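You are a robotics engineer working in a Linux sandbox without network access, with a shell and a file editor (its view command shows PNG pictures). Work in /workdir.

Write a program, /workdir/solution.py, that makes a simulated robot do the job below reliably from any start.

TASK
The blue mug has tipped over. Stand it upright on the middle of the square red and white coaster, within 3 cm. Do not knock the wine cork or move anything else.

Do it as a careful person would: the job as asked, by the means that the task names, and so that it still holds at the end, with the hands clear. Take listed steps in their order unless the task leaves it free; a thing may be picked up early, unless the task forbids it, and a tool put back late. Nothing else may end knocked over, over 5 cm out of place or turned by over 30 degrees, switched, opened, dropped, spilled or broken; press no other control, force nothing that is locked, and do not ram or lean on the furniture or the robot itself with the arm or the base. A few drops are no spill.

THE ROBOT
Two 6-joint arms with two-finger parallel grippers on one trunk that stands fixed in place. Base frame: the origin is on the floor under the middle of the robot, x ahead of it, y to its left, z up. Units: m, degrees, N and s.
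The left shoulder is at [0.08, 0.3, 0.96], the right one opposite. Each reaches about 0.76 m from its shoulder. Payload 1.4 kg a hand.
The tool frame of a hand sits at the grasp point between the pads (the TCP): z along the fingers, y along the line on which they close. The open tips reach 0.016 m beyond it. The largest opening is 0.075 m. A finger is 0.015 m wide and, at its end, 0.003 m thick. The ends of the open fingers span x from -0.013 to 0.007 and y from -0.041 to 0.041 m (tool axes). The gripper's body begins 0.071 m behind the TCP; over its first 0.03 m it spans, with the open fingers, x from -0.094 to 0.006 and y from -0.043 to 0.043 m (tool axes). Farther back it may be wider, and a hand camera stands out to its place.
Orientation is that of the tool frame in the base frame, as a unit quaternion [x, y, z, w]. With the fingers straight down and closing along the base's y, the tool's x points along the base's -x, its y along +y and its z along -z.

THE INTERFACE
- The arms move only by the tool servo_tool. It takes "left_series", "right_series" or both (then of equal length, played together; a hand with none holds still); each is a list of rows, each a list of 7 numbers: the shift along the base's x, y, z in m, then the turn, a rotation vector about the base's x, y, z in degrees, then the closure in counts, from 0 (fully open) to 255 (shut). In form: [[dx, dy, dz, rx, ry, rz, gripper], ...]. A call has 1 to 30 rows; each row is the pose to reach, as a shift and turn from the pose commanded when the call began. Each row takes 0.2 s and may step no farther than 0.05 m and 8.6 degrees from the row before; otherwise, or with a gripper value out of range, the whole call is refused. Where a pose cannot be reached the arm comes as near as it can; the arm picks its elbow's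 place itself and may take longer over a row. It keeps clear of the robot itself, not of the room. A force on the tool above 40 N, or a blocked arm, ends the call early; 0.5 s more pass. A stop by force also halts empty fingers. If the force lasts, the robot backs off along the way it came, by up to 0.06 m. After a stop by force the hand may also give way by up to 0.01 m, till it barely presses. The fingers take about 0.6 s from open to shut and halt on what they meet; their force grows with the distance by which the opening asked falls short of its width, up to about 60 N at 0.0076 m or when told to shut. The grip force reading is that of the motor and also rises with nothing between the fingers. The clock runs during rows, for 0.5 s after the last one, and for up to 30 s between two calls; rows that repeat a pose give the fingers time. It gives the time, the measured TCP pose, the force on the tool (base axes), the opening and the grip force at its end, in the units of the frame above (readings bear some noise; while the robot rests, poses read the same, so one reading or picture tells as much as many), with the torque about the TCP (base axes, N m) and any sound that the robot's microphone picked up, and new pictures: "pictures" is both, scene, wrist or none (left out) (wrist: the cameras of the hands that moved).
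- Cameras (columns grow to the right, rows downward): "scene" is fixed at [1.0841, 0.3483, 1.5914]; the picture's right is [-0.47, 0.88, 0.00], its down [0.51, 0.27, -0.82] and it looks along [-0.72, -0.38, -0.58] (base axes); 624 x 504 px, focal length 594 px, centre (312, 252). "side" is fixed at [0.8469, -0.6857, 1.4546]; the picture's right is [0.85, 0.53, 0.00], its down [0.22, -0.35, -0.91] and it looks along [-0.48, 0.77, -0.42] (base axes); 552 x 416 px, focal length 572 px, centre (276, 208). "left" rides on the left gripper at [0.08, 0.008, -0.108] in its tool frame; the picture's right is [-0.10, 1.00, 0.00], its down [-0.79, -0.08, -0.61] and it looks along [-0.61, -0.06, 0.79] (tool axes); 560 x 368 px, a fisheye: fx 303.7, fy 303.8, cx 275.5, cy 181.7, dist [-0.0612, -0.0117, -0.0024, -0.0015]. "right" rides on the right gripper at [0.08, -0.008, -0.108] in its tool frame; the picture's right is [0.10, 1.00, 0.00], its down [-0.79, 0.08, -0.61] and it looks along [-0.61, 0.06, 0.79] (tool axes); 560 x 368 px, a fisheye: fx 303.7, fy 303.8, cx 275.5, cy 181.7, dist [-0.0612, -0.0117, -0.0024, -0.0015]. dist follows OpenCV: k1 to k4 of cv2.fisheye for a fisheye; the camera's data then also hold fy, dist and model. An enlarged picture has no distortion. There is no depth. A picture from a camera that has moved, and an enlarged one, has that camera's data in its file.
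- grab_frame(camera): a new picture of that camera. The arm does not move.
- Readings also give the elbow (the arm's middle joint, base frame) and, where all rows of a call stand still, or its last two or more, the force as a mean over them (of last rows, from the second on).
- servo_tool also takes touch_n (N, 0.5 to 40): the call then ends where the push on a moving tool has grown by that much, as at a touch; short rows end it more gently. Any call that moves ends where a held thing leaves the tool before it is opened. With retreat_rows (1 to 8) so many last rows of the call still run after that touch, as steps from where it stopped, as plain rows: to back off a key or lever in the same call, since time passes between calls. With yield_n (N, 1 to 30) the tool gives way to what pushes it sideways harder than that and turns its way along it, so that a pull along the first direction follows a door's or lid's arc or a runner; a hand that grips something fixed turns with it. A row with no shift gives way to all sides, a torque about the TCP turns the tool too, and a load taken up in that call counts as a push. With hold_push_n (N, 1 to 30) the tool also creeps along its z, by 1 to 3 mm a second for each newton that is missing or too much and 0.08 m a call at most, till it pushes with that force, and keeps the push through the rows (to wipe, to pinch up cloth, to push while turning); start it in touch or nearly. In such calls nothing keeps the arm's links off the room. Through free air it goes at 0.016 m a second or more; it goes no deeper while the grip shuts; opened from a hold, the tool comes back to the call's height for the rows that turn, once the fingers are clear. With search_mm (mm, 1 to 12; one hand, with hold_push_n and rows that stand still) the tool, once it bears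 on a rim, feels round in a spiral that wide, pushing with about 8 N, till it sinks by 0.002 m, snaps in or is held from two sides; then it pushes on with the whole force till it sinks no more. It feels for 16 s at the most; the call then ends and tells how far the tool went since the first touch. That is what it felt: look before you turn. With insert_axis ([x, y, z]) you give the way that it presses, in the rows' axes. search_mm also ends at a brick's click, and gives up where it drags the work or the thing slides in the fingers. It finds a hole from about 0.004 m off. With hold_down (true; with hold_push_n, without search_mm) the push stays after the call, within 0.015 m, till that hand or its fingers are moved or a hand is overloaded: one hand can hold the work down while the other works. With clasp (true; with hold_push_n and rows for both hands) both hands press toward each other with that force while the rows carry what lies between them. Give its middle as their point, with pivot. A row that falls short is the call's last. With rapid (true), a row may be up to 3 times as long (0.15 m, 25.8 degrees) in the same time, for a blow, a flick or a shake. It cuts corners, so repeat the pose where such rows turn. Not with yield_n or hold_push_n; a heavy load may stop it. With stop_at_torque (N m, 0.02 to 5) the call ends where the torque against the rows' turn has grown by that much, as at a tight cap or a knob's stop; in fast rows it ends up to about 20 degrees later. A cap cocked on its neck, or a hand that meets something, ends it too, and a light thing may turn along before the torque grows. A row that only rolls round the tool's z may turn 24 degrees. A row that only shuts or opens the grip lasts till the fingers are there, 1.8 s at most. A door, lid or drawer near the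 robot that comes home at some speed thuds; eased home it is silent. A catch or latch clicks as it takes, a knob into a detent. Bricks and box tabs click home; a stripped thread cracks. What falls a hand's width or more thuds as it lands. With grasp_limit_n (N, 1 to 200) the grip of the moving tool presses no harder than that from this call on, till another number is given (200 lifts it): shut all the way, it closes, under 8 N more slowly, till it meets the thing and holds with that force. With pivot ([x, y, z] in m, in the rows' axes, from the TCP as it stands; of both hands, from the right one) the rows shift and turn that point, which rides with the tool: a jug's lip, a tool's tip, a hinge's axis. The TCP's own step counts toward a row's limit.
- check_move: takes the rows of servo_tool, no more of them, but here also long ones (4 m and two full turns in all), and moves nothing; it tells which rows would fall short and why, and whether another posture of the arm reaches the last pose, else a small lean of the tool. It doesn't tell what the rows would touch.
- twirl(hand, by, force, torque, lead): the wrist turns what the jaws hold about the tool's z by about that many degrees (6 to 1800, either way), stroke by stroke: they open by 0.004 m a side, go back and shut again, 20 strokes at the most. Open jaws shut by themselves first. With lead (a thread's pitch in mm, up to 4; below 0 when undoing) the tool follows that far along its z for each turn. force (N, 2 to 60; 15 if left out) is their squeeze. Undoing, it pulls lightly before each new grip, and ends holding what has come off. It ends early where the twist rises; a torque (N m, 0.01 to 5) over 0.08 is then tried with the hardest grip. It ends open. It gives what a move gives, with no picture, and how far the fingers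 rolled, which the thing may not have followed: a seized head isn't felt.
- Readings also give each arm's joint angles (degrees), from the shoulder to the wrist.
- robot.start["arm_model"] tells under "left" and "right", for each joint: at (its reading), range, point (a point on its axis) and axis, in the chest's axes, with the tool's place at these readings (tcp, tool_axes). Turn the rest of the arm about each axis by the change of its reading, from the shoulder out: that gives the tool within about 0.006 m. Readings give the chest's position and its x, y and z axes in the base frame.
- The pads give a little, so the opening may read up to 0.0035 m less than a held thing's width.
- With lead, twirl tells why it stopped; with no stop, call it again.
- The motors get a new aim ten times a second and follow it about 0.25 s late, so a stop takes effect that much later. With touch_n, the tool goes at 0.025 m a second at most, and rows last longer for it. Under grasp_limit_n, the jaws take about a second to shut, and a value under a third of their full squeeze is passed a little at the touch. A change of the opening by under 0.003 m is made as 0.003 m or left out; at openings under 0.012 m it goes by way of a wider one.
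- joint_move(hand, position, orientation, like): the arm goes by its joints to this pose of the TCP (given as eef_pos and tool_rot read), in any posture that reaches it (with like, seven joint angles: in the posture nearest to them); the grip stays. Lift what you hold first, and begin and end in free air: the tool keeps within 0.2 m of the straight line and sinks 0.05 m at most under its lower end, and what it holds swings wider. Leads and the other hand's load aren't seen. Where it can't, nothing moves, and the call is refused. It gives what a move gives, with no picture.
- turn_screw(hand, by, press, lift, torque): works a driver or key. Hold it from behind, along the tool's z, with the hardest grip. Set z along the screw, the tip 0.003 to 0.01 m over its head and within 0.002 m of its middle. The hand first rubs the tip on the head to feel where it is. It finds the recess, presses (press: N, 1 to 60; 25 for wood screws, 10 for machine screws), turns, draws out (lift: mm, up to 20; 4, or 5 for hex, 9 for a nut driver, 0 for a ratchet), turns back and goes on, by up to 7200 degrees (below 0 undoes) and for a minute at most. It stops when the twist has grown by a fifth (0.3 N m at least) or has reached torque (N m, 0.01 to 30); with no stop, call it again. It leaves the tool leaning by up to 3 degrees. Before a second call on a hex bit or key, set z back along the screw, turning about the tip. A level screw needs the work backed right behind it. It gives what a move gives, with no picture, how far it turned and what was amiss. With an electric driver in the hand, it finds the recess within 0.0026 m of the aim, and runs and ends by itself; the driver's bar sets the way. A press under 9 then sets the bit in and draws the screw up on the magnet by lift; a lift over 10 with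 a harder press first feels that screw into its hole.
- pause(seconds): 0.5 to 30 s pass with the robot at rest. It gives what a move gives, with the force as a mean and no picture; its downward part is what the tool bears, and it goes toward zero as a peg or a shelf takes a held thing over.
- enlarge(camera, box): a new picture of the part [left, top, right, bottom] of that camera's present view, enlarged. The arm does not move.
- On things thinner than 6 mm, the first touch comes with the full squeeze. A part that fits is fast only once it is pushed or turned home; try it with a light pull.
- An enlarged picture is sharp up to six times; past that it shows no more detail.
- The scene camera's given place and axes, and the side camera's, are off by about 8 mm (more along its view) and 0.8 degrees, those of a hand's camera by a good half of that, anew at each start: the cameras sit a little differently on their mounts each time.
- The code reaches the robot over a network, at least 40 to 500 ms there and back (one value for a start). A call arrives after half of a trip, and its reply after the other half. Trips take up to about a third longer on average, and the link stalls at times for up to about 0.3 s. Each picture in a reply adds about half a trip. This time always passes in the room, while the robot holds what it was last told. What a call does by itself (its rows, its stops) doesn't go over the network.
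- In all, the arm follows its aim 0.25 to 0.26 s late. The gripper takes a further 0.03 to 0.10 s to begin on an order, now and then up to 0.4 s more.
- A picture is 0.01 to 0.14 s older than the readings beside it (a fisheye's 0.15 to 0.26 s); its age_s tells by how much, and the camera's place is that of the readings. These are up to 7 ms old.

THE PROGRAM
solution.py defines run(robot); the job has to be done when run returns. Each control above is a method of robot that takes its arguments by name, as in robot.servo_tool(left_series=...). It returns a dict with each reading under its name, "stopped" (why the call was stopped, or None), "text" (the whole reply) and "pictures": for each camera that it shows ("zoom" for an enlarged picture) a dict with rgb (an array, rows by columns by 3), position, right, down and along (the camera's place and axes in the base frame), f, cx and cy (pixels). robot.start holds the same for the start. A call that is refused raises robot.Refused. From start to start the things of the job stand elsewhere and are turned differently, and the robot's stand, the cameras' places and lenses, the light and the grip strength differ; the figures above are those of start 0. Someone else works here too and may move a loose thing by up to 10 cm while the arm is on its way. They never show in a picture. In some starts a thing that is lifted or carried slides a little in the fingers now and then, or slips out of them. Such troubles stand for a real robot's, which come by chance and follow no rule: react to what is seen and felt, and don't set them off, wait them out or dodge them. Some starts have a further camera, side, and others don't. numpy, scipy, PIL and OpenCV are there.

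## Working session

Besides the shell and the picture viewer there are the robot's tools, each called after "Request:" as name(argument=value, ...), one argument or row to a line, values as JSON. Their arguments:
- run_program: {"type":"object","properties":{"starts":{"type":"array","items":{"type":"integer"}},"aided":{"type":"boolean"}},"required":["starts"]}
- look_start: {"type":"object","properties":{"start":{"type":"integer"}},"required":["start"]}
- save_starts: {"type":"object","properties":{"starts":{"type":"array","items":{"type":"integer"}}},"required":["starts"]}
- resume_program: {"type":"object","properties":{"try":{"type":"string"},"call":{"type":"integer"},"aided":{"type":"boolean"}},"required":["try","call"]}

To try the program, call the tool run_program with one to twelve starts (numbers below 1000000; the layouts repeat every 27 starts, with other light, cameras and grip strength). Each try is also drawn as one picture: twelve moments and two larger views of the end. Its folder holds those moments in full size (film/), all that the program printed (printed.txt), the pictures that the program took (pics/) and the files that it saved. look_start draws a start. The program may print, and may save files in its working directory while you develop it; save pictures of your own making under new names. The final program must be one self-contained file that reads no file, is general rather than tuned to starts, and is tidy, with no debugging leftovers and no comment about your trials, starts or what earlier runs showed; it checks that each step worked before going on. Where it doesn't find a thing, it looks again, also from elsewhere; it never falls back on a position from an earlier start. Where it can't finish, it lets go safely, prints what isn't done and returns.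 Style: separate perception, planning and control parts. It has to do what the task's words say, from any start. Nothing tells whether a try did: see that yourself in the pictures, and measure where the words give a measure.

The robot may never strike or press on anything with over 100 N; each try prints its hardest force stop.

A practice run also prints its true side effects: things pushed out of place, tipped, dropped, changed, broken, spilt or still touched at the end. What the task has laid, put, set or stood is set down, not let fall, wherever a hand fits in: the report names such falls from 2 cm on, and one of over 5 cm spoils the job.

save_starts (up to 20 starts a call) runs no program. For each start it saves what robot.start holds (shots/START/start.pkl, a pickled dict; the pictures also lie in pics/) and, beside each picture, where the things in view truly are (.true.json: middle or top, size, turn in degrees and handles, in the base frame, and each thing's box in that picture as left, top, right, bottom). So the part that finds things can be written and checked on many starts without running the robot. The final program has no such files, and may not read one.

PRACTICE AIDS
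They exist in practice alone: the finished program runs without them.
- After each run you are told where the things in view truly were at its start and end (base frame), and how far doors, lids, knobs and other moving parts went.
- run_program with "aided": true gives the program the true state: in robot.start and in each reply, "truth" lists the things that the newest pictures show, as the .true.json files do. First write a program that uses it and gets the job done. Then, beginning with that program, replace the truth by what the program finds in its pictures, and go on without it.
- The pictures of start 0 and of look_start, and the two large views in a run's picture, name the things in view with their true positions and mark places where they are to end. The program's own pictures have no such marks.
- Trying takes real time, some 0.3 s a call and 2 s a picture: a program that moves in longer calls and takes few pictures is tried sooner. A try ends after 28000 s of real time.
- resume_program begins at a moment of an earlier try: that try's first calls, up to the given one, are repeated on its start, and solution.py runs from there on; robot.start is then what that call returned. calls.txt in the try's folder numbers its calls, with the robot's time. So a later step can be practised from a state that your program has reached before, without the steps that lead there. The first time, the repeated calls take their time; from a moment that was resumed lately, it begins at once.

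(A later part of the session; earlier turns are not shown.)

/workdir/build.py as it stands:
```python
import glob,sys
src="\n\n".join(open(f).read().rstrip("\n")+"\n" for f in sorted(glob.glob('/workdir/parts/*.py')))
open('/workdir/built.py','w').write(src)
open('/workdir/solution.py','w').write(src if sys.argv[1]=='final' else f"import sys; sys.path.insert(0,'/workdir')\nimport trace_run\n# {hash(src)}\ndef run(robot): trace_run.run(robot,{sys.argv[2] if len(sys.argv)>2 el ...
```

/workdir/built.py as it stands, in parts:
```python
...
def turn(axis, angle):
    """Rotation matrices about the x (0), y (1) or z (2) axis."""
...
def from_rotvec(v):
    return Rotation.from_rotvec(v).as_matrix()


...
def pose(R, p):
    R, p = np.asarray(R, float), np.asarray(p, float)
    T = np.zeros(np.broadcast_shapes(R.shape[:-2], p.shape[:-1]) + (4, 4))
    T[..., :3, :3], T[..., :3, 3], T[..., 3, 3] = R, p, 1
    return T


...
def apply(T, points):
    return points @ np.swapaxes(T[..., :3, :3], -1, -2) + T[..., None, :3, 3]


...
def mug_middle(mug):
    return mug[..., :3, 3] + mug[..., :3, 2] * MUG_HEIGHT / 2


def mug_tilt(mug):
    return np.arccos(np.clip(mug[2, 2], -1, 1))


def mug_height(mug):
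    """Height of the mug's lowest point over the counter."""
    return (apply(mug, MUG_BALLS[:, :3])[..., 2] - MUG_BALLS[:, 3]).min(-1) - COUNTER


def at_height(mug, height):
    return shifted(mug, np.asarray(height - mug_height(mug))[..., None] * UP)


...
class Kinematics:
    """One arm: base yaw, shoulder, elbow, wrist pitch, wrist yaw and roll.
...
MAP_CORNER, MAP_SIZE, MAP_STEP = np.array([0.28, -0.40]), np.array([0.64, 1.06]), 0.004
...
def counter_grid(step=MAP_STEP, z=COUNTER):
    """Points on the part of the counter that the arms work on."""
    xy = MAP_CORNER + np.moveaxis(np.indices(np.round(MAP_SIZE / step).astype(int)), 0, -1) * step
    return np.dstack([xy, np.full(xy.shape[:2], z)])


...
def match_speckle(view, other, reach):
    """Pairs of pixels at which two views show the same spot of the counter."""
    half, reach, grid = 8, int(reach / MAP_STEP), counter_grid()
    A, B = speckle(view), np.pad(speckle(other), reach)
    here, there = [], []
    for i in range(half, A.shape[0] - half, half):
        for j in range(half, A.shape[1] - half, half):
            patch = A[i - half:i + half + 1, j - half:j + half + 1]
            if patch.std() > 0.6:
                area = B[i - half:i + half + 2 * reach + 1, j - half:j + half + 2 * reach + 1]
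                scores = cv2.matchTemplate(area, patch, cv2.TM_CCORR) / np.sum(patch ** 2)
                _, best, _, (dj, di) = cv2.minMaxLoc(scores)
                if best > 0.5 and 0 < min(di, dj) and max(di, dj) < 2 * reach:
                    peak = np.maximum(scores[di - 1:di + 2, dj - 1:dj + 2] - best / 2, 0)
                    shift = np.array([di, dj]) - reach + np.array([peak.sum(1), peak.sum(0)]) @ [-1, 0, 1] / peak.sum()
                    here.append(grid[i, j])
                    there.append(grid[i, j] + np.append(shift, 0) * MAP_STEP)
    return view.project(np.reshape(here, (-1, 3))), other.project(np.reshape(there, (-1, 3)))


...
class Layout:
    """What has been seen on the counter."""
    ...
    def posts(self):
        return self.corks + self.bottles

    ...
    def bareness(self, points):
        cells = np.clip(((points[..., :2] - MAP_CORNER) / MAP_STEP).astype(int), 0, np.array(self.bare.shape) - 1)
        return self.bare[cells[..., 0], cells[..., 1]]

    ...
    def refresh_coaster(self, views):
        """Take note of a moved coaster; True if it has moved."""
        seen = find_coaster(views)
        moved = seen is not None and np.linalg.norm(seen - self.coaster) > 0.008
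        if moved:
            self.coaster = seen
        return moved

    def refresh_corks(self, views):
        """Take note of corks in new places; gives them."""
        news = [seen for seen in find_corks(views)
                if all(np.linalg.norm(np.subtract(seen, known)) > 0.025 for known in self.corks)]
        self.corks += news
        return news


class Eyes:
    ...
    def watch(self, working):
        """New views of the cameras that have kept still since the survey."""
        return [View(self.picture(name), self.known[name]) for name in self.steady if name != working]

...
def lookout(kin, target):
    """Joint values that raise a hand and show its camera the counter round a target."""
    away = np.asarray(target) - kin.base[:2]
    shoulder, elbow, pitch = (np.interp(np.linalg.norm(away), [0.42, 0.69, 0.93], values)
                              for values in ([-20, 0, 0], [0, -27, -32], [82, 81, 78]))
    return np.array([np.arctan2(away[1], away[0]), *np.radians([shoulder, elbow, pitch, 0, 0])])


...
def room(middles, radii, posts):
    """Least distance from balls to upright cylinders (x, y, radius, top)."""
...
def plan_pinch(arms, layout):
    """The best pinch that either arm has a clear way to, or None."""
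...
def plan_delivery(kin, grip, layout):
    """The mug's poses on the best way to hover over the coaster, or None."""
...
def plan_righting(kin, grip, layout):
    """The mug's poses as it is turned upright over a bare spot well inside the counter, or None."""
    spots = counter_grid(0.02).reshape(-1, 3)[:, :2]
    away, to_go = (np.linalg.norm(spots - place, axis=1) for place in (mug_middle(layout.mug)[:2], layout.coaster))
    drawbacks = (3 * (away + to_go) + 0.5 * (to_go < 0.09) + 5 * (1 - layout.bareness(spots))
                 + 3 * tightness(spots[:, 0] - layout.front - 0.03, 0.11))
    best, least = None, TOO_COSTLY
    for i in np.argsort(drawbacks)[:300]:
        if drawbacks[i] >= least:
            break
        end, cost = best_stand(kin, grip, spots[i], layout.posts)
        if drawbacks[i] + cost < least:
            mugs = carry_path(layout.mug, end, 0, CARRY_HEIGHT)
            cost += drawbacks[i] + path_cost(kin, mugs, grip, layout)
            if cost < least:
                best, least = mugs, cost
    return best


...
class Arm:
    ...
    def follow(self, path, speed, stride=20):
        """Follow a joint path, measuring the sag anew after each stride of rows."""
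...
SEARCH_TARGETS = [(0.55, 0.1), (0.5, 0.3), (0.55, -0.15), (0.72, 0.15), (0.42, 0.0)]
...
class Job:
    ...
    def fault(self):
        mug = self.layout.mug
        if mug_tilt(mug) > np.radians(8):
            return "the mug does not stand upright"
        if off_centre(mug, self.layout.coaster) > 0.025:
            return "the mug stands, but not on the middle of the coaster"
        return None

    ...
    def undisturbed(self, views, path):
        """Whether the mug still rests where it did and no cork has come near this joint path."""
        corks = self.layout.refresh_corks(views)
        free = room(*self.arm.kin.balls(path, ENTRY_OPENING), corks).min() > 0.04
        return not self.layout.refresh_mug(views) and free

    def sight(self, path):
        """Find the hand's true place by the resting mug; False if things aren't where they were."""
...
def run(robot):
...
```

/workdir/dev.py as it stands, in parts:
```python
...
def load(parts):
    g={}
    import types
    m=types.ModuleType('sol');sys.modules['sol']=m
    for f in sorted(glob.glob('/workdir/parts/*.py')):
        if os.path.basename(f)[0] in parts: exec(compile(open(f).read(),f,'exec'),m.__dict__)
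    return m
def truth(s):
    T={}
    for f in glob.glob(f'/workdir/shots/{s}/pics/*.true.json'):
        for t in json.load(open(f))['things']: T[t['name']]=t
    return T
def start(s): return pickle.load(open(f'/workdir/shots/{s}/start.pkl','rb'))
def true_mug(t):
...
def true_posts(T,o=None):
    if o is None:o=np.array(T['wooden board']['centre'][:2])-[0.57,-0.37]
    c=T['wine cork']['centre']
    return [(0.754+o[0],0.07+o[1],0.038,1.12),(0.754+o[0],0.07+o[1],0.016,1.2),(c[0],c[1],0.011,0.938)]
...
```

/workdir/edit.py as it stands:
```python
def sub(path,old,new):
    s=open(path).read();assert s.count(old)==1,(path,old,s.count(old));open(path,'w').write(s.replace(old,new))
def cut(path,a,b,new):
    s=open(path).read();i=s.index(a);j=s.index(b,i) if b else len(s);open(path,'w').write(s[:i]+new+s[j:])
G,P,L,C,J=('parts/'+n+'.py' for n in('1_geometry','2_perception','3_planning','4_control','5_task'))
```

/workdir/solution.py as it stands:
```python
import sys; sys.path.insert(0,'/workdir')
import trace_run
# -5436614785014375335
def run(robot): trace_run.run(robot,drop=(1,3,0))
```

```bash
cd /workdir && cat > t_upright.py <<'E'
from dev import *
import cv2,types
S=load('0123');rng=np.random.default_rng(int(sys.argv[2]));n=bad=0;mode=sys.argv[1]
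for s in range(27):
    st=start(s);T=truth(s);posts=true_posts(T);M=true_mug(T['mug']);c=np.array(T['coaster']['centre'][:2]);o=np.array(T['wooden board']['centre'][:2])-[0.57,-0.37]
    g=S.counter_grid();bare=cv2.blur(np.float32((g[...,0]>0.4+o[0])&(g[...,0]<0.72+o[0])&(g[...,1]>-0.23+o[1])),(25,25))
    for k in range(4):
        a=rng.uniform(0,6.28);d=rng.uniform(0,.1)*np.array([np.cos(a),np.sin(a)]);u=rng.uniform()**2;p=S.mug_middle(M)[:2]*(1-u)+c*u+d
        if mode=='up':N=S.pose(S.turn(2,rng.uniform(-1.5,1.5)),[*p,0.9])
        else:
            R=S.turn(2,np.radians(rng.uniform(-15,70)))@M[:3,:3]@S.turn(2,(rng.uniform()<.2)*np.radians(128));N=S.at_height(S.pose(R,[*p,0]-R[:,2]*.0475),0)
        if S.room(S.apply(N,S.MUG_BALLS[:,:3]),S.MUG_BALLS[:,3],posts)<0.025 or p[0]<0.44+o[0]:continue
        arms=[types.SimpleNamespace(hand=h,kin=S.Kinematics(st,h)) for h in S.HANDS]
        for A in arms:A.q=S.lookout(A.kin,(p+c)/2)
        L=S.Layout(N,c,posts[2:],posts[:2],bare);log=[];n+=1;ok=False
        for it in range(3):
            P=S.plan_pinch(arms,L)
            if P is None:log.append('no pinch');break
            kin=arms[P.hand=='right'].kin;log.append('%s lean %d'%(P.hand,np.degrees(np.arccos(-P.grip[2,2]))))
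            if S.mug_tilt(L.mug)>.3 or not P.reaches_goal:
                w=S.plan_righting(kin,P.grip,L)
                if w is None:log.append('no righting');break
                L.mug=w[-1];log.append('to %s'%(w[-1][:2,3]*1000).round())
            w=S.plan_delivery(kin,P.grip,L)
            if w is not None:ok=True;log.append('h%d'%(S.mug_height(w).max()*1000));break
            log.append('no delivery');L.mug=S.at_height(L.mug,0)
        bad+=not ok
        if not ok or it or 'h60' in log or 'h59' in log:print(s,ok,(p*1000).round(),(c*1000).round(),log)
print(bad,'of',n)
E
python3 t_upright.py up 1 & python3 t_upright.py lying 2 > v/l.txt; wait; cat v/l.txt
```

```text
0 of 104
22 False [524. 121.] [450. 139.] ['no pinch']
1 of 103
```

```bash
cd /workdir && python3 build.py final && wc -l solution.py && awk 'length>110{print FILENAME":"FNR": "length}' parts/*.py; python3 - <<'E'
import ast,re
src=open('/workdir/solution.py').read();t=ast.parse(src);names=set()
for n in ast.walk(t):
    if isinstance(n,(ast.FunctionDef,ast.ClassDef)):names.add(n.name)
    if isinstance(n,ast.Name) and isinstance(n.ctx,ast.Store):names.add(n.id)
    if isinstance(n,ast.Attribute) and isinstance(n.ctx,ast.Store):names.add(n.attr)
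    if isinstance(n,ast.arg):names.add(n.arg)
    if isinstance(n,ast.alias):names.add(n.asname or n.name)
print([n for n in names if len(re.findall(r'\b'+n+r'\b',src))<2])
E
cat parts/5_task.py
```

```text
1254 solution.py
parts/2_perception.py:120: 119
parts/2_perception.py:406: 114
parts/3_planning.py:205: 115
parts/5_task.py:95: 117
['run']
# ======================================================================
# The job
# ======================================================================

ATTEMPTS = 8
SEARCH_TARGETS = [(0.55, 0.1), (0.5, 0.3), (0.55, -0.15), (0.72, 0.15), (0.42, 0.0)]
LOAD_SAG = 0.012
LEAST_DEPTH = 0.014
WALL_OPENINGS = 0.0015, 0.018


class Job:
    """Looks, picks the mug up, rights it, sets it on the coaster and looks again, until it stands there."""

    def __init__(self, robot):
        self.arms = {hand: Arm(robot, hand) for hand in HANDS}
        self.eyes = Eyes(robot)
        self.layout = None
        self.arm = None
        self.grip = None

    def do(self):
        """Gives what isn't done, or None when the job is."""
        places = self.eyes.first_glance()
        for arm in self.arms.values():
            arm.move_line(shifted(arm.tool, UP * 0.07), 0.15)
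        for attempt in range(ATTEMPTS + 1):
            if not self.survey(places):
                return "the mug and the coaster could not both be found"
            places = [mug_middle(self.layout.mug)[:2], self.layout.coaster]
            fault = self.fault()
            if fault is None or attempt == ATTEMPTS:
                return fault
            pinch = plan_pinch(self.arms.values(), self.layout)
            if pinch is None:
                return fault + ", and neither hand can reach its rim"
            self.arm = self.arms[pinch.hand]
            if self.reach(pinch) and self.pick_up(pinch):
                self.carry(pinch)
            self.let_go()

    def fault(self):
        mug = self.layout.mug
        if mug_tilt(mug) > np.radians(8):
            return "the mug does not stand upright"
        if off_centre(mug, self.layout.coaster) > 0.025:
            return "the mug stands, but not on the middle of the coaster"
        return None

    def survey(self, places):
        """Raise both hands and look, toward the given places first; True if enough was seen."""
        found = False
        for target in ([np.mean(places, axis=0)] if places else []) + SEARCH_TARGETS:
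            posts = self.layout.posts + mug_posts(self.layout.mug) if self.layout else []
            for arm in self.arms.values():
                end = lookout(arm.kin, target)
                if np.abs(end - arm.q).max() > np.radians(8):
                    arm.preset_opening(MAX_OPENING)
                    arm.follow(plan_transit(arm.kin, arm.q, end, MAX_OPENING, posts)[0], 0.2)
                    arm.bias = np.zeros(6)
            layout = self.eyes.survey()
            if layout:
                self.layout, found = layout, True
                if layout.corks and layout.bottles or self.fault() is None:
                    break
        return found

    def undisturbed(self, views, path):
        """Whether the mug still rests where it did and no cork has come near this joint path."""
        corks = self.layout.refresh_corks(views)
        free = room(*self.arm.kin.balls(path, ENTRY_OPENING), corks).min() > 0.04
        return not self.layout.refresh_mug(views) and free

    def sight(self, path):
        """Find the hand's true place by the resting mug; False if things aren't where they were."""
        views = self.eyes.watch(self.arm.hand)
        if not self.undisturbed(views, path):
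            return False
        own = self.eyes.own_view(self.arm)
        mug = fit_mug(self.layout.mug, KNOWN, views, own)
        if not shows_mug(own, mug):
            return False
        self.arm.calibrate(own)
        self.layout.mug = mug
        return True

    def reach(self, pinch):
        """Bring the open fingers astride the mug's wall; True if they are."""
        arm = self.arm
        approach = approach_poses(self.layout.mug, pinch.grip)[1:]
        way_in = arm.kin.inverse(approach)[0]
        arm.preset_opening(ENTRY_OPENING)
        for first, last in ((1, 22), (22, 34)):
            ahead = np.vstack([pinch.path[last:], way_in])
            if not (arm.follow(pinch.path[first:last], 0.15) and self.undisturbed(self.eyes.watch(arm.hand), ahead)):
                return False
        if not (arm.follow(pinch.path[34:], 0.1) and self.sight(way_in)):
            return False
        for target in approach:
            for _ in range(3):
                if not (arm.move_line(target, 0.05, 0.003, tries=2) and self.sight(way_in)):
                    return False
                if gap(arm.tool, target)[0] < 0.005:
                    break
            if gap(arm.tool, target)[0] > 0.010:
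                return False
        return True

    def track(self):
        """Measure the held mug and the hand anew; gives the watching views, or None if the mug is gone."""
        arm = self.arm
        views = self.eyes.watch(arm.hand)
        mug, own = find_held_mug(arm.tool @ np.linalg.inv(self.grip), views, self.eyes.own_view(arm))
        if arm.opening < WALL_OPENINGS[0] or not shows_mug(own, mug):
            return None
        arm.calibrate(own)
        self.layout.mug, self.grip = mug, np.linalg.inv(mug) @ arm.tool
        return views

    def pick_up(self, pinch):
        """Shut the fingers and lift; True if the mug hangs in a sound pinch."""
        arm = self.arm
        self.grip = pinch.grip
        if not (arm.set_opening(0.0) and WALL_OPENINGS[0] < arm.opening < WALL_OPENINGS[1]):
            return False
        rise = CARRY_HEIGHT + LOAD_SAG
        for _ in range(4):
            if not arm.move_line(shifted(arm.tool, UP * rise), 0.06) or self.track() is None:
                return False
            if pinch_depth(self.grip) < LEAST_DEPTH:
                return False
            rise = CARRY_HEIGHT - mug_height(self.layout.mug)
            if rise < 0.008:
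                return True
        return False

    def convey(self, way):
        """Take the mug along a way, or until something has moved; False if the hold doesn't last."""
        arm, layout = self.arm, self.layout
        for part in strides(way):
            if not arm.follow(arm.kin.inverse(part @ self.grip)[0], 0.09):
                return False
            views = self.track()
            if views is None:
                return False
            if mug_tilt(part[-1]) < np.radians(10) and mug_height(part[-1]) < CARRY_HEIGHT + 0.005:
                if pinch_depth(self.grip) < LEAST_DEPTH:
                    return False
                if layout.refresh_coaster(views) | bool(layout.refresh_corks(views)):
                    break
        return True

    def carry(self, pinch):
        """Right the mug and bring it over the coaster, as far as the hold and the arm allow."""
        kin, layout = self.arm.kin, self.layout
        if mug_tilt(layout.mug) > np.radians(20) or not pinch.reaches_goal:
            way = plan_righting(kin, self.grip, layout)
            if way is None or not self.convey(way):
                return
        for _ in range(6):
            if off_centre(layout.mug, layout.coaster) < 0.019 and mug_tilt(layout.mug) < np.radians(4):
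                return
            way = plan_delivery(kin, self.grip, layout)
            if way is None or not self.convey(way):
                return

    def set_down(self):
        """Lower what is held until it rests on what lies below."""
        arm = self.arm
        for _ in range(3):
            if arm.opening < WALL_OPENINGS[0]:
                return
            height = mug_height(arm.tool @ np.linalg.inv(self.grip))
            arm.move_line(shifted(arm.tool, -UP * max(height, 0.002)), 0.03)
            if self.track() is None or mug_height(self.layout.mug) < 0.006:
                return

    def let_go(self):
        """Set the mug down if it is held, open, and draw the fingers out of its mouth."""
        arm = self.arm
        if arm is None:
            return
        if self.grip is not None:
            self.set_down()
            arm.set_opening(RELEASE_OPENING)
        mug = self.layout.mug
        grip = np.linalg.inv(mug) @ arm.tool
        if np.hypot(*grip[:2, 3]) < 0.07 and -0.02 < pinch_depth(grip) < 0.05:
            arm.move_line(mug @ drawn_out(grip, 0.025), 0.06)
        if mug_tilt(mug) > np.radians(45):
            arm.move_line(shifted(arm.tool, UP * 0.04), 0.08)
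        self.arm = self.grip = None


def run(robot):
    job = Job(robot)
    try:
        undone = job.do()
    except robot.Refused as refusal:
        undone = f"the robot refused a call ({refusal})"
        with suppress(robot.Refused):
            job.let_go()
    print("The mug stands on the middle of the coaster." if undone is None else f"Not done: {undone}.")
```

```bash
cd /workdir && cp -r parts old/parts_ctx3b && python3 - <<'E'
from edit import *
sub(P,"                    shift = np.array([di, dj]) - reach + np.array([peak.sum(1), peak.sum(0)]) @ [-1, 0, 1] / peak.sum()\n",
"                    fraction = np.array([peak.sum(1), peak.sum(0)]) @ [-1, 0, 1] / peak.sum()\n                    shift = np.array([di, dj]) - reach + fraction\n")
sub(P,"        cells = np.clip(((points[..., :2] - MAP_CORNER) / MAP_STEP).astype(int), 0, np.array(self.bare.shape) - 1)\n",
"        cells = ((points[..., :2] - MAP_CORNER) / MAP_STEP).astype(int)\n        cells = np.clip(cells, 0, np.array(self.bare.shape) - 1)\n")
sub(L,"    away, to_go = (np.linalg.norm(spots - place, axis=1) for place in (mug_middle(layout.mug)[:2], layout.coaster))\n",
"    away = np.linalg.norm(spots - mug_middle(layout.mug)[:2], axis=1)\n    to_go = np.linalg.norm(spots - layout.coaster, axis=1)\n")
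sub(J,'''            ahead = np.vstack([pinch.path[last:], way_in])
            if not (arm.follow(pinch.path[first:last], 0.15) and self.undisturbed(self.eyes.watch(arm.hand), ahead)):
                return False
        if not (arm.follow(pinch.path[34:], 0.1) and self.sight(way_in)):
''','''            if not arm.follow(pinch.path[first:last], 0.15):
                return False
            if not self.undisturbed(self.eyes.watch(arm.hand), np.vstack([pinch.path[last:], way_in])):
                return False
        if not (arm.follow(pinch.path[last:], 0.1) and self.sight(way_in)):
''')
sub(J,"                if layout.refresh_coaster(views) | bool(layout.refresh_corks(views)):","                if any([layout.refresh_coaster(views), layout.refresh_corks(views)]):")
sub(J,'''            if pinch is None:
                return fault + ", and neither hand can reach its rim"
''','''            if pinch is None:
                places = [SEARCH_TARGETS[attempt % len(SEARCH_TARGETS)]]
                continue
''')
sub(J,"ATTEMPTS = 8","ATTEMPTS = 12")
sub(J,'''                self.layout, found = layout, True
''','''                if self.layout:
                    layout.corks = layout.corks or self.layout.corks
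                    layout.bottles = layout.bottles or self.layout.bottles
                self.layout, found = layout, True
''')
sub(J,"if layout.corks and layout.bottles or self.fault() is None:","if (layout.corks and layout.bottles) or self.fault() is None:")
sub(J,'''    def fault(self):
''','''    def fault(self):
        """What the latest survey shows to be amiss, or None."""
''')
E
python3 build.py final; cat > t_mock.py <<'E'
"""a robot that moves perfectly but whose cameras show nothing useful"""
from dev import *
import built as S,warnings,time
warnings.simplefilter('error')
class Mock:
    class Refused(Exception):pass
    def __init__(s,mode):s.start=start(3);s.r=dict(s.start);s.mode=mode;s.n=0
    def servo_tool(s,pictures,**kw):
        s.n+=1
        if s.mode=='refuse' and s.n>3:raise s.Refused('no')
        for k,rows in kw.items():
            h=k[:-7];r=rows[-1];s.r=dict(s.r,stopped=None);s.r[h+'_eef_pos']=np.add(s.r[h+'_eef_pos'],r[:3]);s.r[h+'_tool_rot']=(S.Rotation.from_rotvec(r[3:6],degrees=True)*S.Rotation.from_quat(s.r[h+'_tool_rot'])).as_quat();s.r[h+'_opening']=.075*(1-r[6]/255)
        return s.r
    def grab_frame(s,camera):
        p=dict(s.start['pictures'][camera])
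        if s.mode=='black':p['rgb']=p['rgb']*0
        if s.mode=='noise':p['rgb']=np.random.randint(0,255,p['rgb'].shape,np.uint8)
        return {'pictures':{camera:p}}
for m in('black','noise','refuse','frozen'):
    t=time.time();r=Mock(m);S.run(r);print(m,r.n,round(time.time()-t))
E
python3 t_mock.py
```

```text
Not done: the mug and the coaster could not both be found.
black 12 5
Not done: the mug and the coaster could not both be found.
noise 12 11
Not done: the robot refused a call (no).
refuse 4 0
Not done: the mug does not stand upright.
frozen 76 69Exception ignored in: <_io.FileIO name='/workdir/shots/3/start.pkl' mode='rb' closefd=True>
Traceback (most recent call last):
  File "/workdir/dev.py", line 17, in start
    def start(s): return pickle.load(open(f'/workdir/shots/{s}/start.pkl','rb'))
ResourceWarning: unclosed file <_io.BufferedReader name='/workdir/shots/3/start.pkl'>
Exception ignored in: <_io.FileIO name='/workdir/shots/3/start.pkl' mode='rb' closefd=True>
Traceback (most recent call last):
  File "/workdir/dev.py", line 17, in start
    def start(s): return pickle.load(open(f'/workdir/shots/{s}/start.pkl','rb'))
ResourceWarning: unclosed file <_io.BufferedReader name='/workdir/shots/3/start.pkl'>
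Exception ignored in: <_io.FileIO name='/workdir/shots/3/start.pkl' mode='rb' closefd=True>
Traceback (most recent call last):
  File "/workdir/dev.py", line 17, in start
    def start(s): return pickle.load(open(f'/workdir/shots/{s}/start.pkl','rb'))
ResourceWarning: unclosed file <_io.BufferedReader name='/workdir/shots/3/start.pkl'>
Exception ignored in: <_io.FileIO name='/workdir/shots/3/start.pkl' mode='rb' closefd=True>
Traceback (most recent call last):
  File "/workdir/dev.py", line 17, in start
    def start(s): return pickle.load(open(f'/workdir/shots/{s}/start.pkl','rb'))
ResourceWarning: unclosed file <_io.BufferedReader name='/workdir/shots/3/start.pkl'>
```

```bash
cd /workdir && python3 build.py final && wc -l solution.py && head -60 solution.py && ls runs | tail -5
```

```text
1263 solution.py
"""Stand the tipped blue mug upright on the middle of the red and white coaster.

The mug is wider than the jaws, so a hand pinches its wall at the rim, turns it
upright low over the counter and sets it down. The other hand's camera and the
fixed cameras watch. Units are metres and radians, in the base frame.
"""
from contextlib import suppress
from copy import copy
from dataclasses import dataclass
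from itertools import combinations

import cv2
import numpy as np
from scipy.optimize import least_squares
from scipy.spatial.transform import Rotation

COUNTER = 0.90
MUG_RADIUS, MUG_HEIGHT = 0.039, 0.095
COASTER_SIDE, COASTER_THICKNESS = 0.094, 0.002
CORK_RADIUS, CORK_HEIGHT = 0.011, 0.038
BOTTLE_RADIUS, BOTTLE_SHOULDER, BOTTLE_NECK, BOTTLE_HEIGHT = 0.038, 0.22, 0.016, 0.30
MAX_OPENING, FINGERTIP = 0.075, 0.016
HANDS = ("left", "right")
UP = np.array([0.0, 0.0, 1.0])


# ======================================================================
# Geometry
# ======================================================================

def unit(v):
    v = np.asarray(v, float)
    return v / np.linalg.norm(v, axis=-1, keepdims=True)


def turn(axis, angle):
    """Rotation matrices about the x (0), y (1) or z (2) axis."""
    angle = np.asarray(angle, float)
    i, j = (axis + 1) % 3, (axis + 2) % 3
    R = np.zeros(angle.shape + (3, 3))
    R[..., axis, axis] = 1
    R[..., i, i] = R[..., j, j] = np.cos(angle)
    R[..., j, i] = np.sin(angle)
    R[..., i, j] = -np.sin(angle)
    return R


def from_rotvec(v):
    return Rotation.from_rotvec(v).as_matrix()


def to_rotvec(R):
    return Rotation.from_matrix(R).as_rotvec()


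def best_turn(vectors, targets):
    """The rotation that takes vectors nearest to their targets."""
    U, _, V = np.linalg.svd(targets.T @ vectors)
    return U @ np.diag([1, 1, np.linalg.det(U @ V)]) @ V

014_start56
014_start58
014_start59
014_start60
014_start64
```

Request:
run_program(
  starts=[1000,1001,1002,1003,1004,1005,1006,1007,1008,1009,1010,1011],
)

```text
start 1000: the program ran to its end; ended at 65 s after 100 calls; force stops 0; side effects: none; picture: runs/015_start1000/film.png
truly, at the start (base frame, m): mug middle [0.618, -0.043, 0.931], turned -8.0 degrees; coaster middle [0.506, 0.151, 0.901], turned -84.0 degrees; wine cork middle [0.635, 0.429, 0.919], turned 68.0 degrees; lemon middle [0.562, -0.26, 0.95], turned -112.0 degrees; wooden board middle [0.57, -0.32, 0.911], turned -90.0 degrees; lime middle [0.577, -0.4, 0.945], turned -62.0 degrees; serving drawer middle [0.626, -0.135, 0.761], slid to 0.0 (shut 0.0, open 0.4); wooden spoon middle [0.702, 0.4, 0.908], turned 92.0 degrees; bar drawer middle [0.626, 0.55, 0.762], slid to 0.0 (shut 0.0, open 0.4)
truly, at the end (base frame, m): mug middle [0.516, 0.156, 0.949], turned 18.0 degrees; coaster middle [0.506, 0.151, 0.901], turned -84.0 degrees; wine cork middle [0.635, 0.429, 0.919], turned 68.0 degrees; lemon middle [0.562, -0.26, 0.95], turned -112.0 degrees; wooden board middle [0.57, -0.32, 0.911], turned -90.0 degrees; lime middle [0.577, -0.4, 0.945], turned -62.0 degrees
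truly, parts that move: serving drawer slides from 0 (shut) to 400 (open) mm: 0 at the start, 0 to 0 on the way, 0 at the end; bar drawer slides from 0 (shut) to 400 (open) mm: 0 at the start, 0 to 0 on the way, 0 at the end; corkscrew lever turns from 0 (shut) to 130 (open) degrees: 0 at the start, 0 to 0 on the way, 0 at the end
The mug stands on the middle of the coaster.

start 1001: the program ran to its end; ended at 68 s after 94 calls; force stops 0; side effects: none; picture: runs/015_start1001/film.png
truly, at the start (base frame, m): mug middle [0.618, -0.043, 0.931], turned -8.0 degrees; coaster middle [0.476, 0.375, 0.901], turned 36.0 degrees; wine cork middle [0.646, 0.389, 0.919], turned 89.0 degrees; lemon middle [0.562, -0.26, 0.95], turned -112.0 degrees; wooden board middle [0.57, -0.32, 0.911], turned -90.0 degrees; lime middle [0.577, -0.4, 0.945], turned -62.0 degrees; serving drawer middle [0.626, -0.135, 0.761], slid to 0.0 (shut 0.0, open 0.4); wooden spoon middle [0.702, 0.4, 0.908], turned 92.0 degrees; bar drawer middle [0.626, 0.55, 0.762], slid to 0.0 (shut 0.0, open 0.4)
truly, at the end (base frame, m): mug middle [0.485, 0.382, 0.949], turned 45.0 degrees; coaster middle [0.476, 0.375, 0.901], turned 36.0 degrees; wine cork middle [0.646, 0.389, 0.919], turned 89.0 degrees; lemon middle [0.562, -0.26, 0.95], turned -112.0 degrees
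truly, parts that move: serving drawer slides from 0 (shut) to 400 (open) mm: 0 at the start, 0 to 0 on the way, 0 at the end; bar drawer slides from 0 (shut) to 400 (open) mm: 0 at the start, 0 to 0 on the way, 0 at the end; corkscrew worm turns from 0 (shut) to 90 (open) degrees: -0 at the start, -0 to -0 on the way, -0 at the end
The mug stands on the middle of the coaster.

start 1002: the program ran to its end; ended at 98 s after 112 calls; force stops 0; side effects: none; picture: runs/015_start1002/film.png
truly, at the start (base frame, m): mug middle [0.618, -0.093, 0.931], turned -8.0 degrees; coaster middle [0.462, 0.35, 0.901], turned 137.0 degrees; wine cork middle [0.63, 0.513, 0.919], turned -48.0 degrees; lemon middle [0.562, -0.31, 0.95], turned -112.0 degrees; wooden board middle [0.57, -0.37, 0.911], turned -90.0 degrees; lime middle [0.577, -0.45, 0.945], turned -62.0 degrees; serving drawer middle [0.626, -0.185, 0.761], slid to 0.0 (shut 0.0, open 0.4); bar drawer middle [0.626, 0.5, 0.762], slid to 0.0 (shut 0.0, open 0.4); wooden spoon middle [0.702, 0.35, 0.908], turned 92.0 degrees
truly, at the end (base frame, m): mug middle [0.474, 0.36, 0.949], turned 33.0 degrees; coaster middle [0.462, 0.35, 0.901], turned 137.0 degrees; wine cork middle [0.63, 0.513, 0.919], turned -48.0 degrees; lemon middle [0.562, -0.31, 0.95], turned -112.0 degrees
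truly, parts that move: serving drawer slides from 0 (shut) to 400 (open) mm: 0 at the start, 0 to 0 on the way, 0 at the end; bar drawer slides from 0 (shut) to 400 (open) mm: 0 at the start, 0 to 0 on the way, 0 at the end; corkscrew worm turns from 0 (shut) to 90 (open) degrees: -0 at the start, -0 to -0 on the way, -0 at the end; corkscrew lever turns from 0 (shut) to 130 (open) degrees: 0 at the start, 0 to 0 on the way, 0 at the end
The mug stands on the middle of the coaster.

start 1003: the program ran to its end; ended at 64 s after 89 calls; force stops 0; side effects: none; picture: runs/015_start1003/film.png
truly, at the start (base frame, m): mug middle [0.568, -0.093, 0.931], turned -8.0 degrees; coaster middle [0.5, 0.08, 0.901], turned -25.0 degrees; wine cork middle [0.415, 0.194, 0.919], turned -121.0 degrees; lemon middle [0.512, -0.31, 0.95], turned -112.0 degrees; wooden board middle [0.52, -0.37, 0.911], turned -90.0 degrees; lime middle [0.527, -0.45, 0.945], turned -62.0 degrees; serving drawer middle [0.576, -0.185, 0.761], slid to 0.0 (shut 0.0, open 0.4); wooden spoon middle [0.652, 0.35, 0.908], turned 92.0 degrees; bar drawer middle [0.576, 0.5, 0.762], slid to 0.0 (shut 0.0, open 0.4)
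truly, at the end (base frame, m): mug middle [0.511, 0.07, 0.949], turned -32.0 degrees; coaster middle [0.5, 0.08, 0.901], turned -25.0 degrees; wine cork middle [0.415, 0.194, 0.919], turned -121.0 degrees; lemon middle [0.512, -0.31, 0.95], turned -112.0 degrees; wooden board middle [0.52, -0.37, 0.911], turned -90.0 degrees; lime middle [0.527, -0.45, 0.945], turned -62.0 degrees
truly, parts that move: serving drawer slides from 0 (shut) to 400 (open) mm: 0 at the start, 0 to 0 on the way, 0 at the end; bar drawer slides from 0 (shut) to 400 (open) mm: 0 at the start, 0 to 0 on the way, 0 at the end; corkscrew worm turns from 0 (shut) to 90 (open) degrees: -0 at the start, -0 to -0 on the way, -0 at the end; corkscrew lever turns from 0 (shut) to 130 (open) degrees: 0 at the start, 0 to 0 on the way, 0 at the end
The mug stands on the middle of the coaster.

start 1004: the program ran to its end; ended at 104 s after 131 calls; force stops 0; side effects: none; picture: runs/015_start1004/film.png
truly, at the start (base frame, m): mug middle [0.568, -0.093, 0.931], turned -8.0 degrees; coaster middle [0.418, 0.226, 0.901], turned -145.0 degrees; wine cork middle [0.509, 0.426, 0.919], turned 96.0 degrees; lemon middle [0.512, -0.31, 0.95], turned -112.0 degrees; wooden board middle [0.52, -0.37, 0.911], turned -90.0 degrees; lime middle [0.527, -0.45, 0.945], turned -62.0 degrees; serving drawer middle [0.576, -0.185, 0.761], slid to 0.0 (shut 0.0, open 0.4); wooden spoon middle [0.652, 0.35, 0.908], turned 92.0 degrees; bar drawer middle [0.576, 0.5, 0.762], slid to 0.0 (shut 0.0, open 0.4)
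truly, at the end (base frame, m): mug middle [0.428, 0.225, 0.949], turned 23.0 degrees; coaster middle [0.418, 0.226, 0.901], turned -145.0 degrees; wine cork middle [0.509, 0.426, 0.919], turned 96.0 degrees; lemon middle [0.512, -0.31, 0.95], turned -112.0 degrees
truly, parts that move: serving drawer slides from 0 (shut) to 400 (open) mm: 0 at the start, 0 to 0 on the way, 0 at the end; bar drawer slides from 0 (shut) to 400 (open) mm: 0 at the start, 0 to 0 on the way, 0 at the end; corkscrew lever turns from 0 (shut) to 130 (open) degrees: 0 at the start, 0 to 0 on the way, 0 at the end; corkscrew worm turns from 0 (shut) to 90 (open) degrees: -0 at the start, -0 to -0 on the way, -0 at the end
The mug stands on the middle of the coaster.

start 1005: the program ran to its end; ended at 79 s after 90 calls; force stops 0; side effects: none; picture: runs/015_start1005/film.png
truly, at the start (base frame, m): mug middle [0.668, -0.093, 0.931], turned -8.0 degrees; coaster middle [0.512, 0.06, 0.901], turned 123.0 degrees; wine cork middle [0.621, 0.207, 0.919], turned 147.0 degrees; lemon middle [0.612, -0.31, 0.95], turned -112.0 degrees; wooden board middle [0.62, -0.37, 0.911], turned -90.0 degrees; lime middle [0.627, -0.45, 0.945], turned -62.0 degrees; serving drawer middle [0.676, -0.186, 0.761], slid to 0.0 (shut 0.0, open 0.4); wooden spoon middle [0.752, 0.35, 0.908], turned 92.0 degrees; bar drawer middle [0.676, 0.5, 0.762], slid to 0.0 (shut 0.0, open 0.4)
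truly, at the end (base frame, m): mug middle [0.527, 0.053, 0.949], turned -9.0 degrees; coaster middle [0.512, 0.06, 0.901], turned 123.0 degrees; wine cork middle [0.621, 0.207, 0.919], turned 147.0 degrees; lemon middle [0.612, -0.31, 0.95], turned -112.0 degrees
truly, parts that move: serving drawer slides from 0 (shut) to 400 (open) mm: 0 at the start, 0 to 0 on the way, 0 at the end; bar drawer slides from 0 (shut) to 400 (open) mm: 0 at the start, 0 to 0 on the way, 0 at the end; corkscrew worm turns from 0 (shut) to 90 (open) degrees: -0 at the start, -0 to -0 on the way, -0 at the end; corkscrew lever turns from 0 (shut) to 130 (open) degrees: 0 at the start, 0 to 0 on the way, 0 at the end
The mug stands on the middle of the coaster.

start 1006: the program ran to its end; ended at 66 s after 89 calls; force stops 0; side effects: none; picture: runs/015_start1006/film.png
truly, at the start (base frame, m): mug middle [0.618, -0.093, 0.931], turned -8.0 degrees; coaster middle [0.523, 0.229, 0.901], turned 22.0 degrees; wine cork middle [0.625, 0.228, 0.919], turned -37.0 degrees; lemon middle [0.562, -0.31, 0.95], turned -112.0 degrees; wooden board middle [0.57, -0.37, 0.911], turned -90.0 degrees; lime middle [0.577, -0.45, 0.945], turned -62.0 degrees; serving drawer middle [0.626, -0.185, 0.761], slid to 0.0 (shut 0.0, open 0.4); bar drawer middle [0.626, 0.5, 0.762], slid to 0.0 (shut 0.0, open 0.4); wooden spoon middle [0.702, 0.35, 0.908], turned 92.0 degrees
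truly, at the end (base frame, m): mug middle [0.533, 0.231, 0.949], turned 39.0 degrees; coaster middle [0.523, 0.229, 0.901], turned 22.0 degrees; wine cork middle [0.625, 0.228, 0.919], turned -37.0 degrees; lemon middle [0.562, -0.31, 0.95], turned -112.0 degrees; wooden board middle [0.57, -0.37, 0.911], turned -90.0 degrees
truly, parts that move: serving drawer slides from 0 (shut) to 400 (open) mm: 0 at the start, 0 to 0 on the way, 0 at the end; bar drawer slides from 0 (shut) to 400 (open) mm: 0 at the start, 0 to 0 on the way, 0 at the end; corkscrew worm turns from 0 (shut) to 90 (open) degrees: -0 at the start, -0 to -0 on the way, -0 at the end; corkscrew lever turns from 0 (shut) to 130 (open) degrees: 0 at the start, 0 to 0 on the way, 0 at the end
The mug stands on the middle of the coaster.

start 1007: the program ran to its end; ended at 78 s after 91 calls; force stops 0; side effects: none; picture: runs/015_start1007/film.png
truly, at the start (base frame, m): mug middle [0.618, -0.093, 0.931], turned -8.0 degrees; coaster middle [0.51, 0.175, 0.901], turned -165.0 degrees; wine cork middle [0.441, 0.307, 0.919], turned 115.0 degrees; lemon middle [0.562, -0.31, 0.95], turned -112.0 degrees; wooden board middle [0.57, -0.37, 0.911], turned -90.0 degrees; lime middle [0.577, -0.45, 0.945], turned -62.0 degrees; serving drawer middle [0.626, -0.185, 0.761], slid to 0.0 (shut 0.0, open 0.4); bar drawer middle [0.626, 0.5, 0.762], slid to 0.0 (shut 0.0, open 0.4); wooden spoon middle [0.702, 0.35, 0.908], turned 92.0 degrees
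truly, at the end (base frame, m): mug middle [0.521, 0.175, 0.949], turned 5.0 degrees; coaster middle [0.51, 0.175, 0.901], turned -165.0 degrees; wine cork middle [0.441, 0.307, 0.919], turned 115.0 degrees; lemon middle [0.562, -0.31, 0.95], turned -112.0 degrees; wooden board middle [0.57, -0.37, 0.911], turned -90.0 degrees
truly, parts that move: serving drawer slides from 0 (shut) to 400 (open) mm: 0 at the start, 0 to 0 on the way, 0 at the end; bar drawer slides from 0 (shut) to 400 (open) mm: 0 at the start, 0 to 0 on the way, 0 at the end; corkscrew worm turns from 0 (shut) to 90 (open) degrees: -0 at the start, -0 to -0 on the way, -0 at the end; corkscrew lever turns from 0 (shut) to 130 (open) degrees: 0 at the start, 0 to 0 on the way, 0 at the end
The mug stands on the middle of the coaster.

start 1008: the program ran to its end; ended at 96 s after 94 calls; force stops 0; side effects: none; picture: runs/015_start1008/film.png
truly, at the start (base frame, m): mug middle [0.618, -0.043, 0.931], turned -8.0 degrees; coaster middle [0.546, 0.323, 0.901], turned -47.0 degrees; wine cork middle [0.478, 0.433, 0.919], turned 52.0 degrees; wooden board middle [0.57, -0.32, 0.911], turned -90.0 degrees; lemon middle [0.562, -0.26, 0.95], turned -112.0 degrees; lime middle [0.577, -0.4, 0.945], turned -62.0 degrees; serving drawer middle [0.626, -0.135, 0.761], slid to 0.0 (shut 0.0, open 0.4); wooden spoon middle [0.702, 0.4, 0.908], turned 92.0 degrees; bar drawer middle [0.626, 0.55, 0.762], slid to 0.0 (shut 0.0, open 0.4)
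truly, at the end (base frame, m): mug middle [0.558, 0.321, 0.949], turned -8.0 degrees; coaster middle [0.546, 0.323, 0.901], turned -47.0 degrees; wine cork middle [0.478, 0.433, 0.919], turned 52.0 degrees; lemon middle [0.562, -0.26, 0.95], turned -112.0 degrees; wooden board middle [0.57, -0.32, 0.911], turned -90.0 degrees
truly, parts that move: serving drawer slides from 0 (shut) to 400 (open) mm: 0 at the start, 0 to 0 on the way, 0 at the end; bar drawer slides from 0 (shut) to 400 (open) mm: 0 at the start, 0 to 0 on the way, 0 at the end; corkscrew worm turns from 0 (shut) to 90 (open) degrees: -0 at the start, -0 to -0 on the way, -0 at the end; corkscrew lever turns from 0 (shut) to 130 (open) degrees: 0 at the start, 0 to 0 on the way, 0 at the end
The mug stands on the middle of the coaster.

start 1009: the program ran to its end; ended at 131 s after 138 calls; force stops 0; side effects: none; picture: runs/015_start1009/film.png
truly, at the start (base frame, m): mug middle [0.568, -0.143, 0.931], turned -8.0 degrees; coaster middle [0.541, -0.007, 0.901], turned -109.0 degrees; wine cork middle [0.578, 0.285, 0.919], turned 34.0 degrees; lemon middle [0.512, -0.36, 0.95], turned -112.0 degrees; wooden board middle [0.52, -0.42, 0.911], turned -90.0 degrees; serving drawer middle [0.576, -0.236, 0.761], slid to 0.0 (shut 0.0, open 0.4); lime middle [0.527, -0.5, 0.945], turned -62.0 degrees; bar drawer middle [0.576, 0.45, 0.762], slid to 0.0 (shut 0.0, open 0.4); wooden spoon middle [0.652, 0.3, 0.908], turned 92.0 degrees
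truly, at the end (base frame, m): mug middle [0.551, -0.018, 0.949], turned -23.0 degrees; coaster middle [0.542, -0.008, 0.901], turned -110.0 degrees; wine cork middle [0.578, 0.285, 0.919], turned 34.0 degrees; lemon middle [0.512, -0.36, 0.95], turned -112.0 degrees; wooden board middle [0.52, -0.42, 0.911], turned -90.0 degrees
truly, parts that move: serving drawer slides from 0 (shut) to 400 (open) mm: 0 at the start, 0 to 0 on the way, 0 at the end; bar drawer slides from 0 (shut) to 400 (open) mm: 0 at the start, 0 to 0 on the way, 0 at the end; corkscrew worm turns from 0 (shut) to 90 (open) degrees: -0 at the start, -0 to -0 on the way, -0 at the end; corkscrew lever turns from 0 (shut) to 130 (open) degrees: 0 at the start, 0 to 0 on the way, 0 at the end
The mug stands on the middle of the coaster.

start 1010: the program ran to its end; ended at 107 s after 91 calls; force stops 0; side effects: none; picture: runs/015_start1010/film.png
truly, at the start (base frame, m): mug middle [0.56, -0.087, 0.931], turned -11.0 degrees; coaster middle [0.538, -0.011, 0.901], turned 16.0 degrees; wine cork middle [0.546, 0.297, 0.919], turned 15.0 degrees; lemon middle [0.512, -0.31, 0.95], turned -112.0 degrees; wooden board middle [0.52, -0.37, 0.911], turned -90.0 degrees; lime middle [0.527, -0.45, 0.945], turned -62.0 degrees; serving drawer middle [0.576, -0.185, 0.761], slid to 0.0 (shut 0.0, open 0.4); wooden spoon middle [0.652, 0.35, 0.908], turned 92.0 degrees; bar drawer middle [0.576, 0.5, 0.762], slid to 0.0 (shut 0.0, open 0.4)
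truly, at the end (base frame, m): mug middle [0.548, -0.017, 0.949], turned -32.0 degrees; coaster middle [0.538, -0.011, 0.901], turned 16.0 degrees; wine cork middle [0.546, 0.297, 0.919], turned 15.0 degrees; lemon middle [0.512, -0.31, 0.95], turned -112.0 degrees; wooden board middle [0.52, -0.37, 0.911], turned -90.0 degrees; lime middle [0.527, -0.45, 0.945], turned -62.0 degrees; red wine bottle middle [0.704, 0.07, 1.049], turned -102.0 degrees
truly, parts that move: serving drawer slides from 0 (shut) to 400 (open) mm: 0 at the start, 0 to 0 on the way, 0 at the end; bar drawer slides from 0 (shut) to 400 (open) mm: 0 at the start, 0 to 0 on the way, 0 at the end; corkscrew worm turns from 0 (shut) to 90 (open) degrees: -0 at the start, -0 to -0 on the way, -0 at the end; corkscrew lever turns from 0 (shut) to 130 (open) degrees: 0 at the start, 0 to 0 on the way, 0 at the end
The mug stands on the middle of the coaster.

start 1011: the program ran to its end; ended at 70 s after 90 calls; force stops 0; side effects: none; picture: runs/015_start1011/film.png
truly, at the start (base frame, m): mug middle [0.668, -0.043, 0.931], turned -8.0 degrees; coaster middle [0.506, 0.069, 0.901], turned -5.0 degrees; wine cork middle [0.594, 0.31, 0.919], turned 94.0 degrees; wooden board middle [0.62, -0.32, 0.911], turned -90.0 degrees; lemon middle [0.612, -0.26, 0.95], turned -112.0 degrees; lime middle [0.627, -0.4, 0.945], turned -62.0 degrees; serving drawer middle [0.676, -0.135, 0.761], slid to 0.0 (shut 0.0, open 0.4); wooden spoon middle [0.752, 0.4, 0.908], turned 92.0 degrees; bar drawer middle [0.676, 0.55, 0.762], slid to 0.0 (shut 0.0, open 0.4)
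truly, at the end (base frame, m): mug middle [0.519, 0.066, 0.949], turned -6.0 degrees; coaster middle [0.506, 0.069, 0.901], turned -5.0 degrees; wine cork middle [0.594, 0.31, 0.919], turned 94.0 degrees; lemon middle [0.612, -0.26, 0.95], turned -112.0 degrees; wooden board middle [0.62, -0.32, 0.911], turned -90.0 degrees
truly, parts that move: serving drawer slides from 0 (shut) to 400 (open) mm: 0 at the start, 0 to 0 on the way, 0 at the end; bar drawer slides from 0 (shut) to 400 (open) mm: 0 at the start, 0 to 0 on the way, 0 at the end
The mug stands on the middle of the coaster.
```

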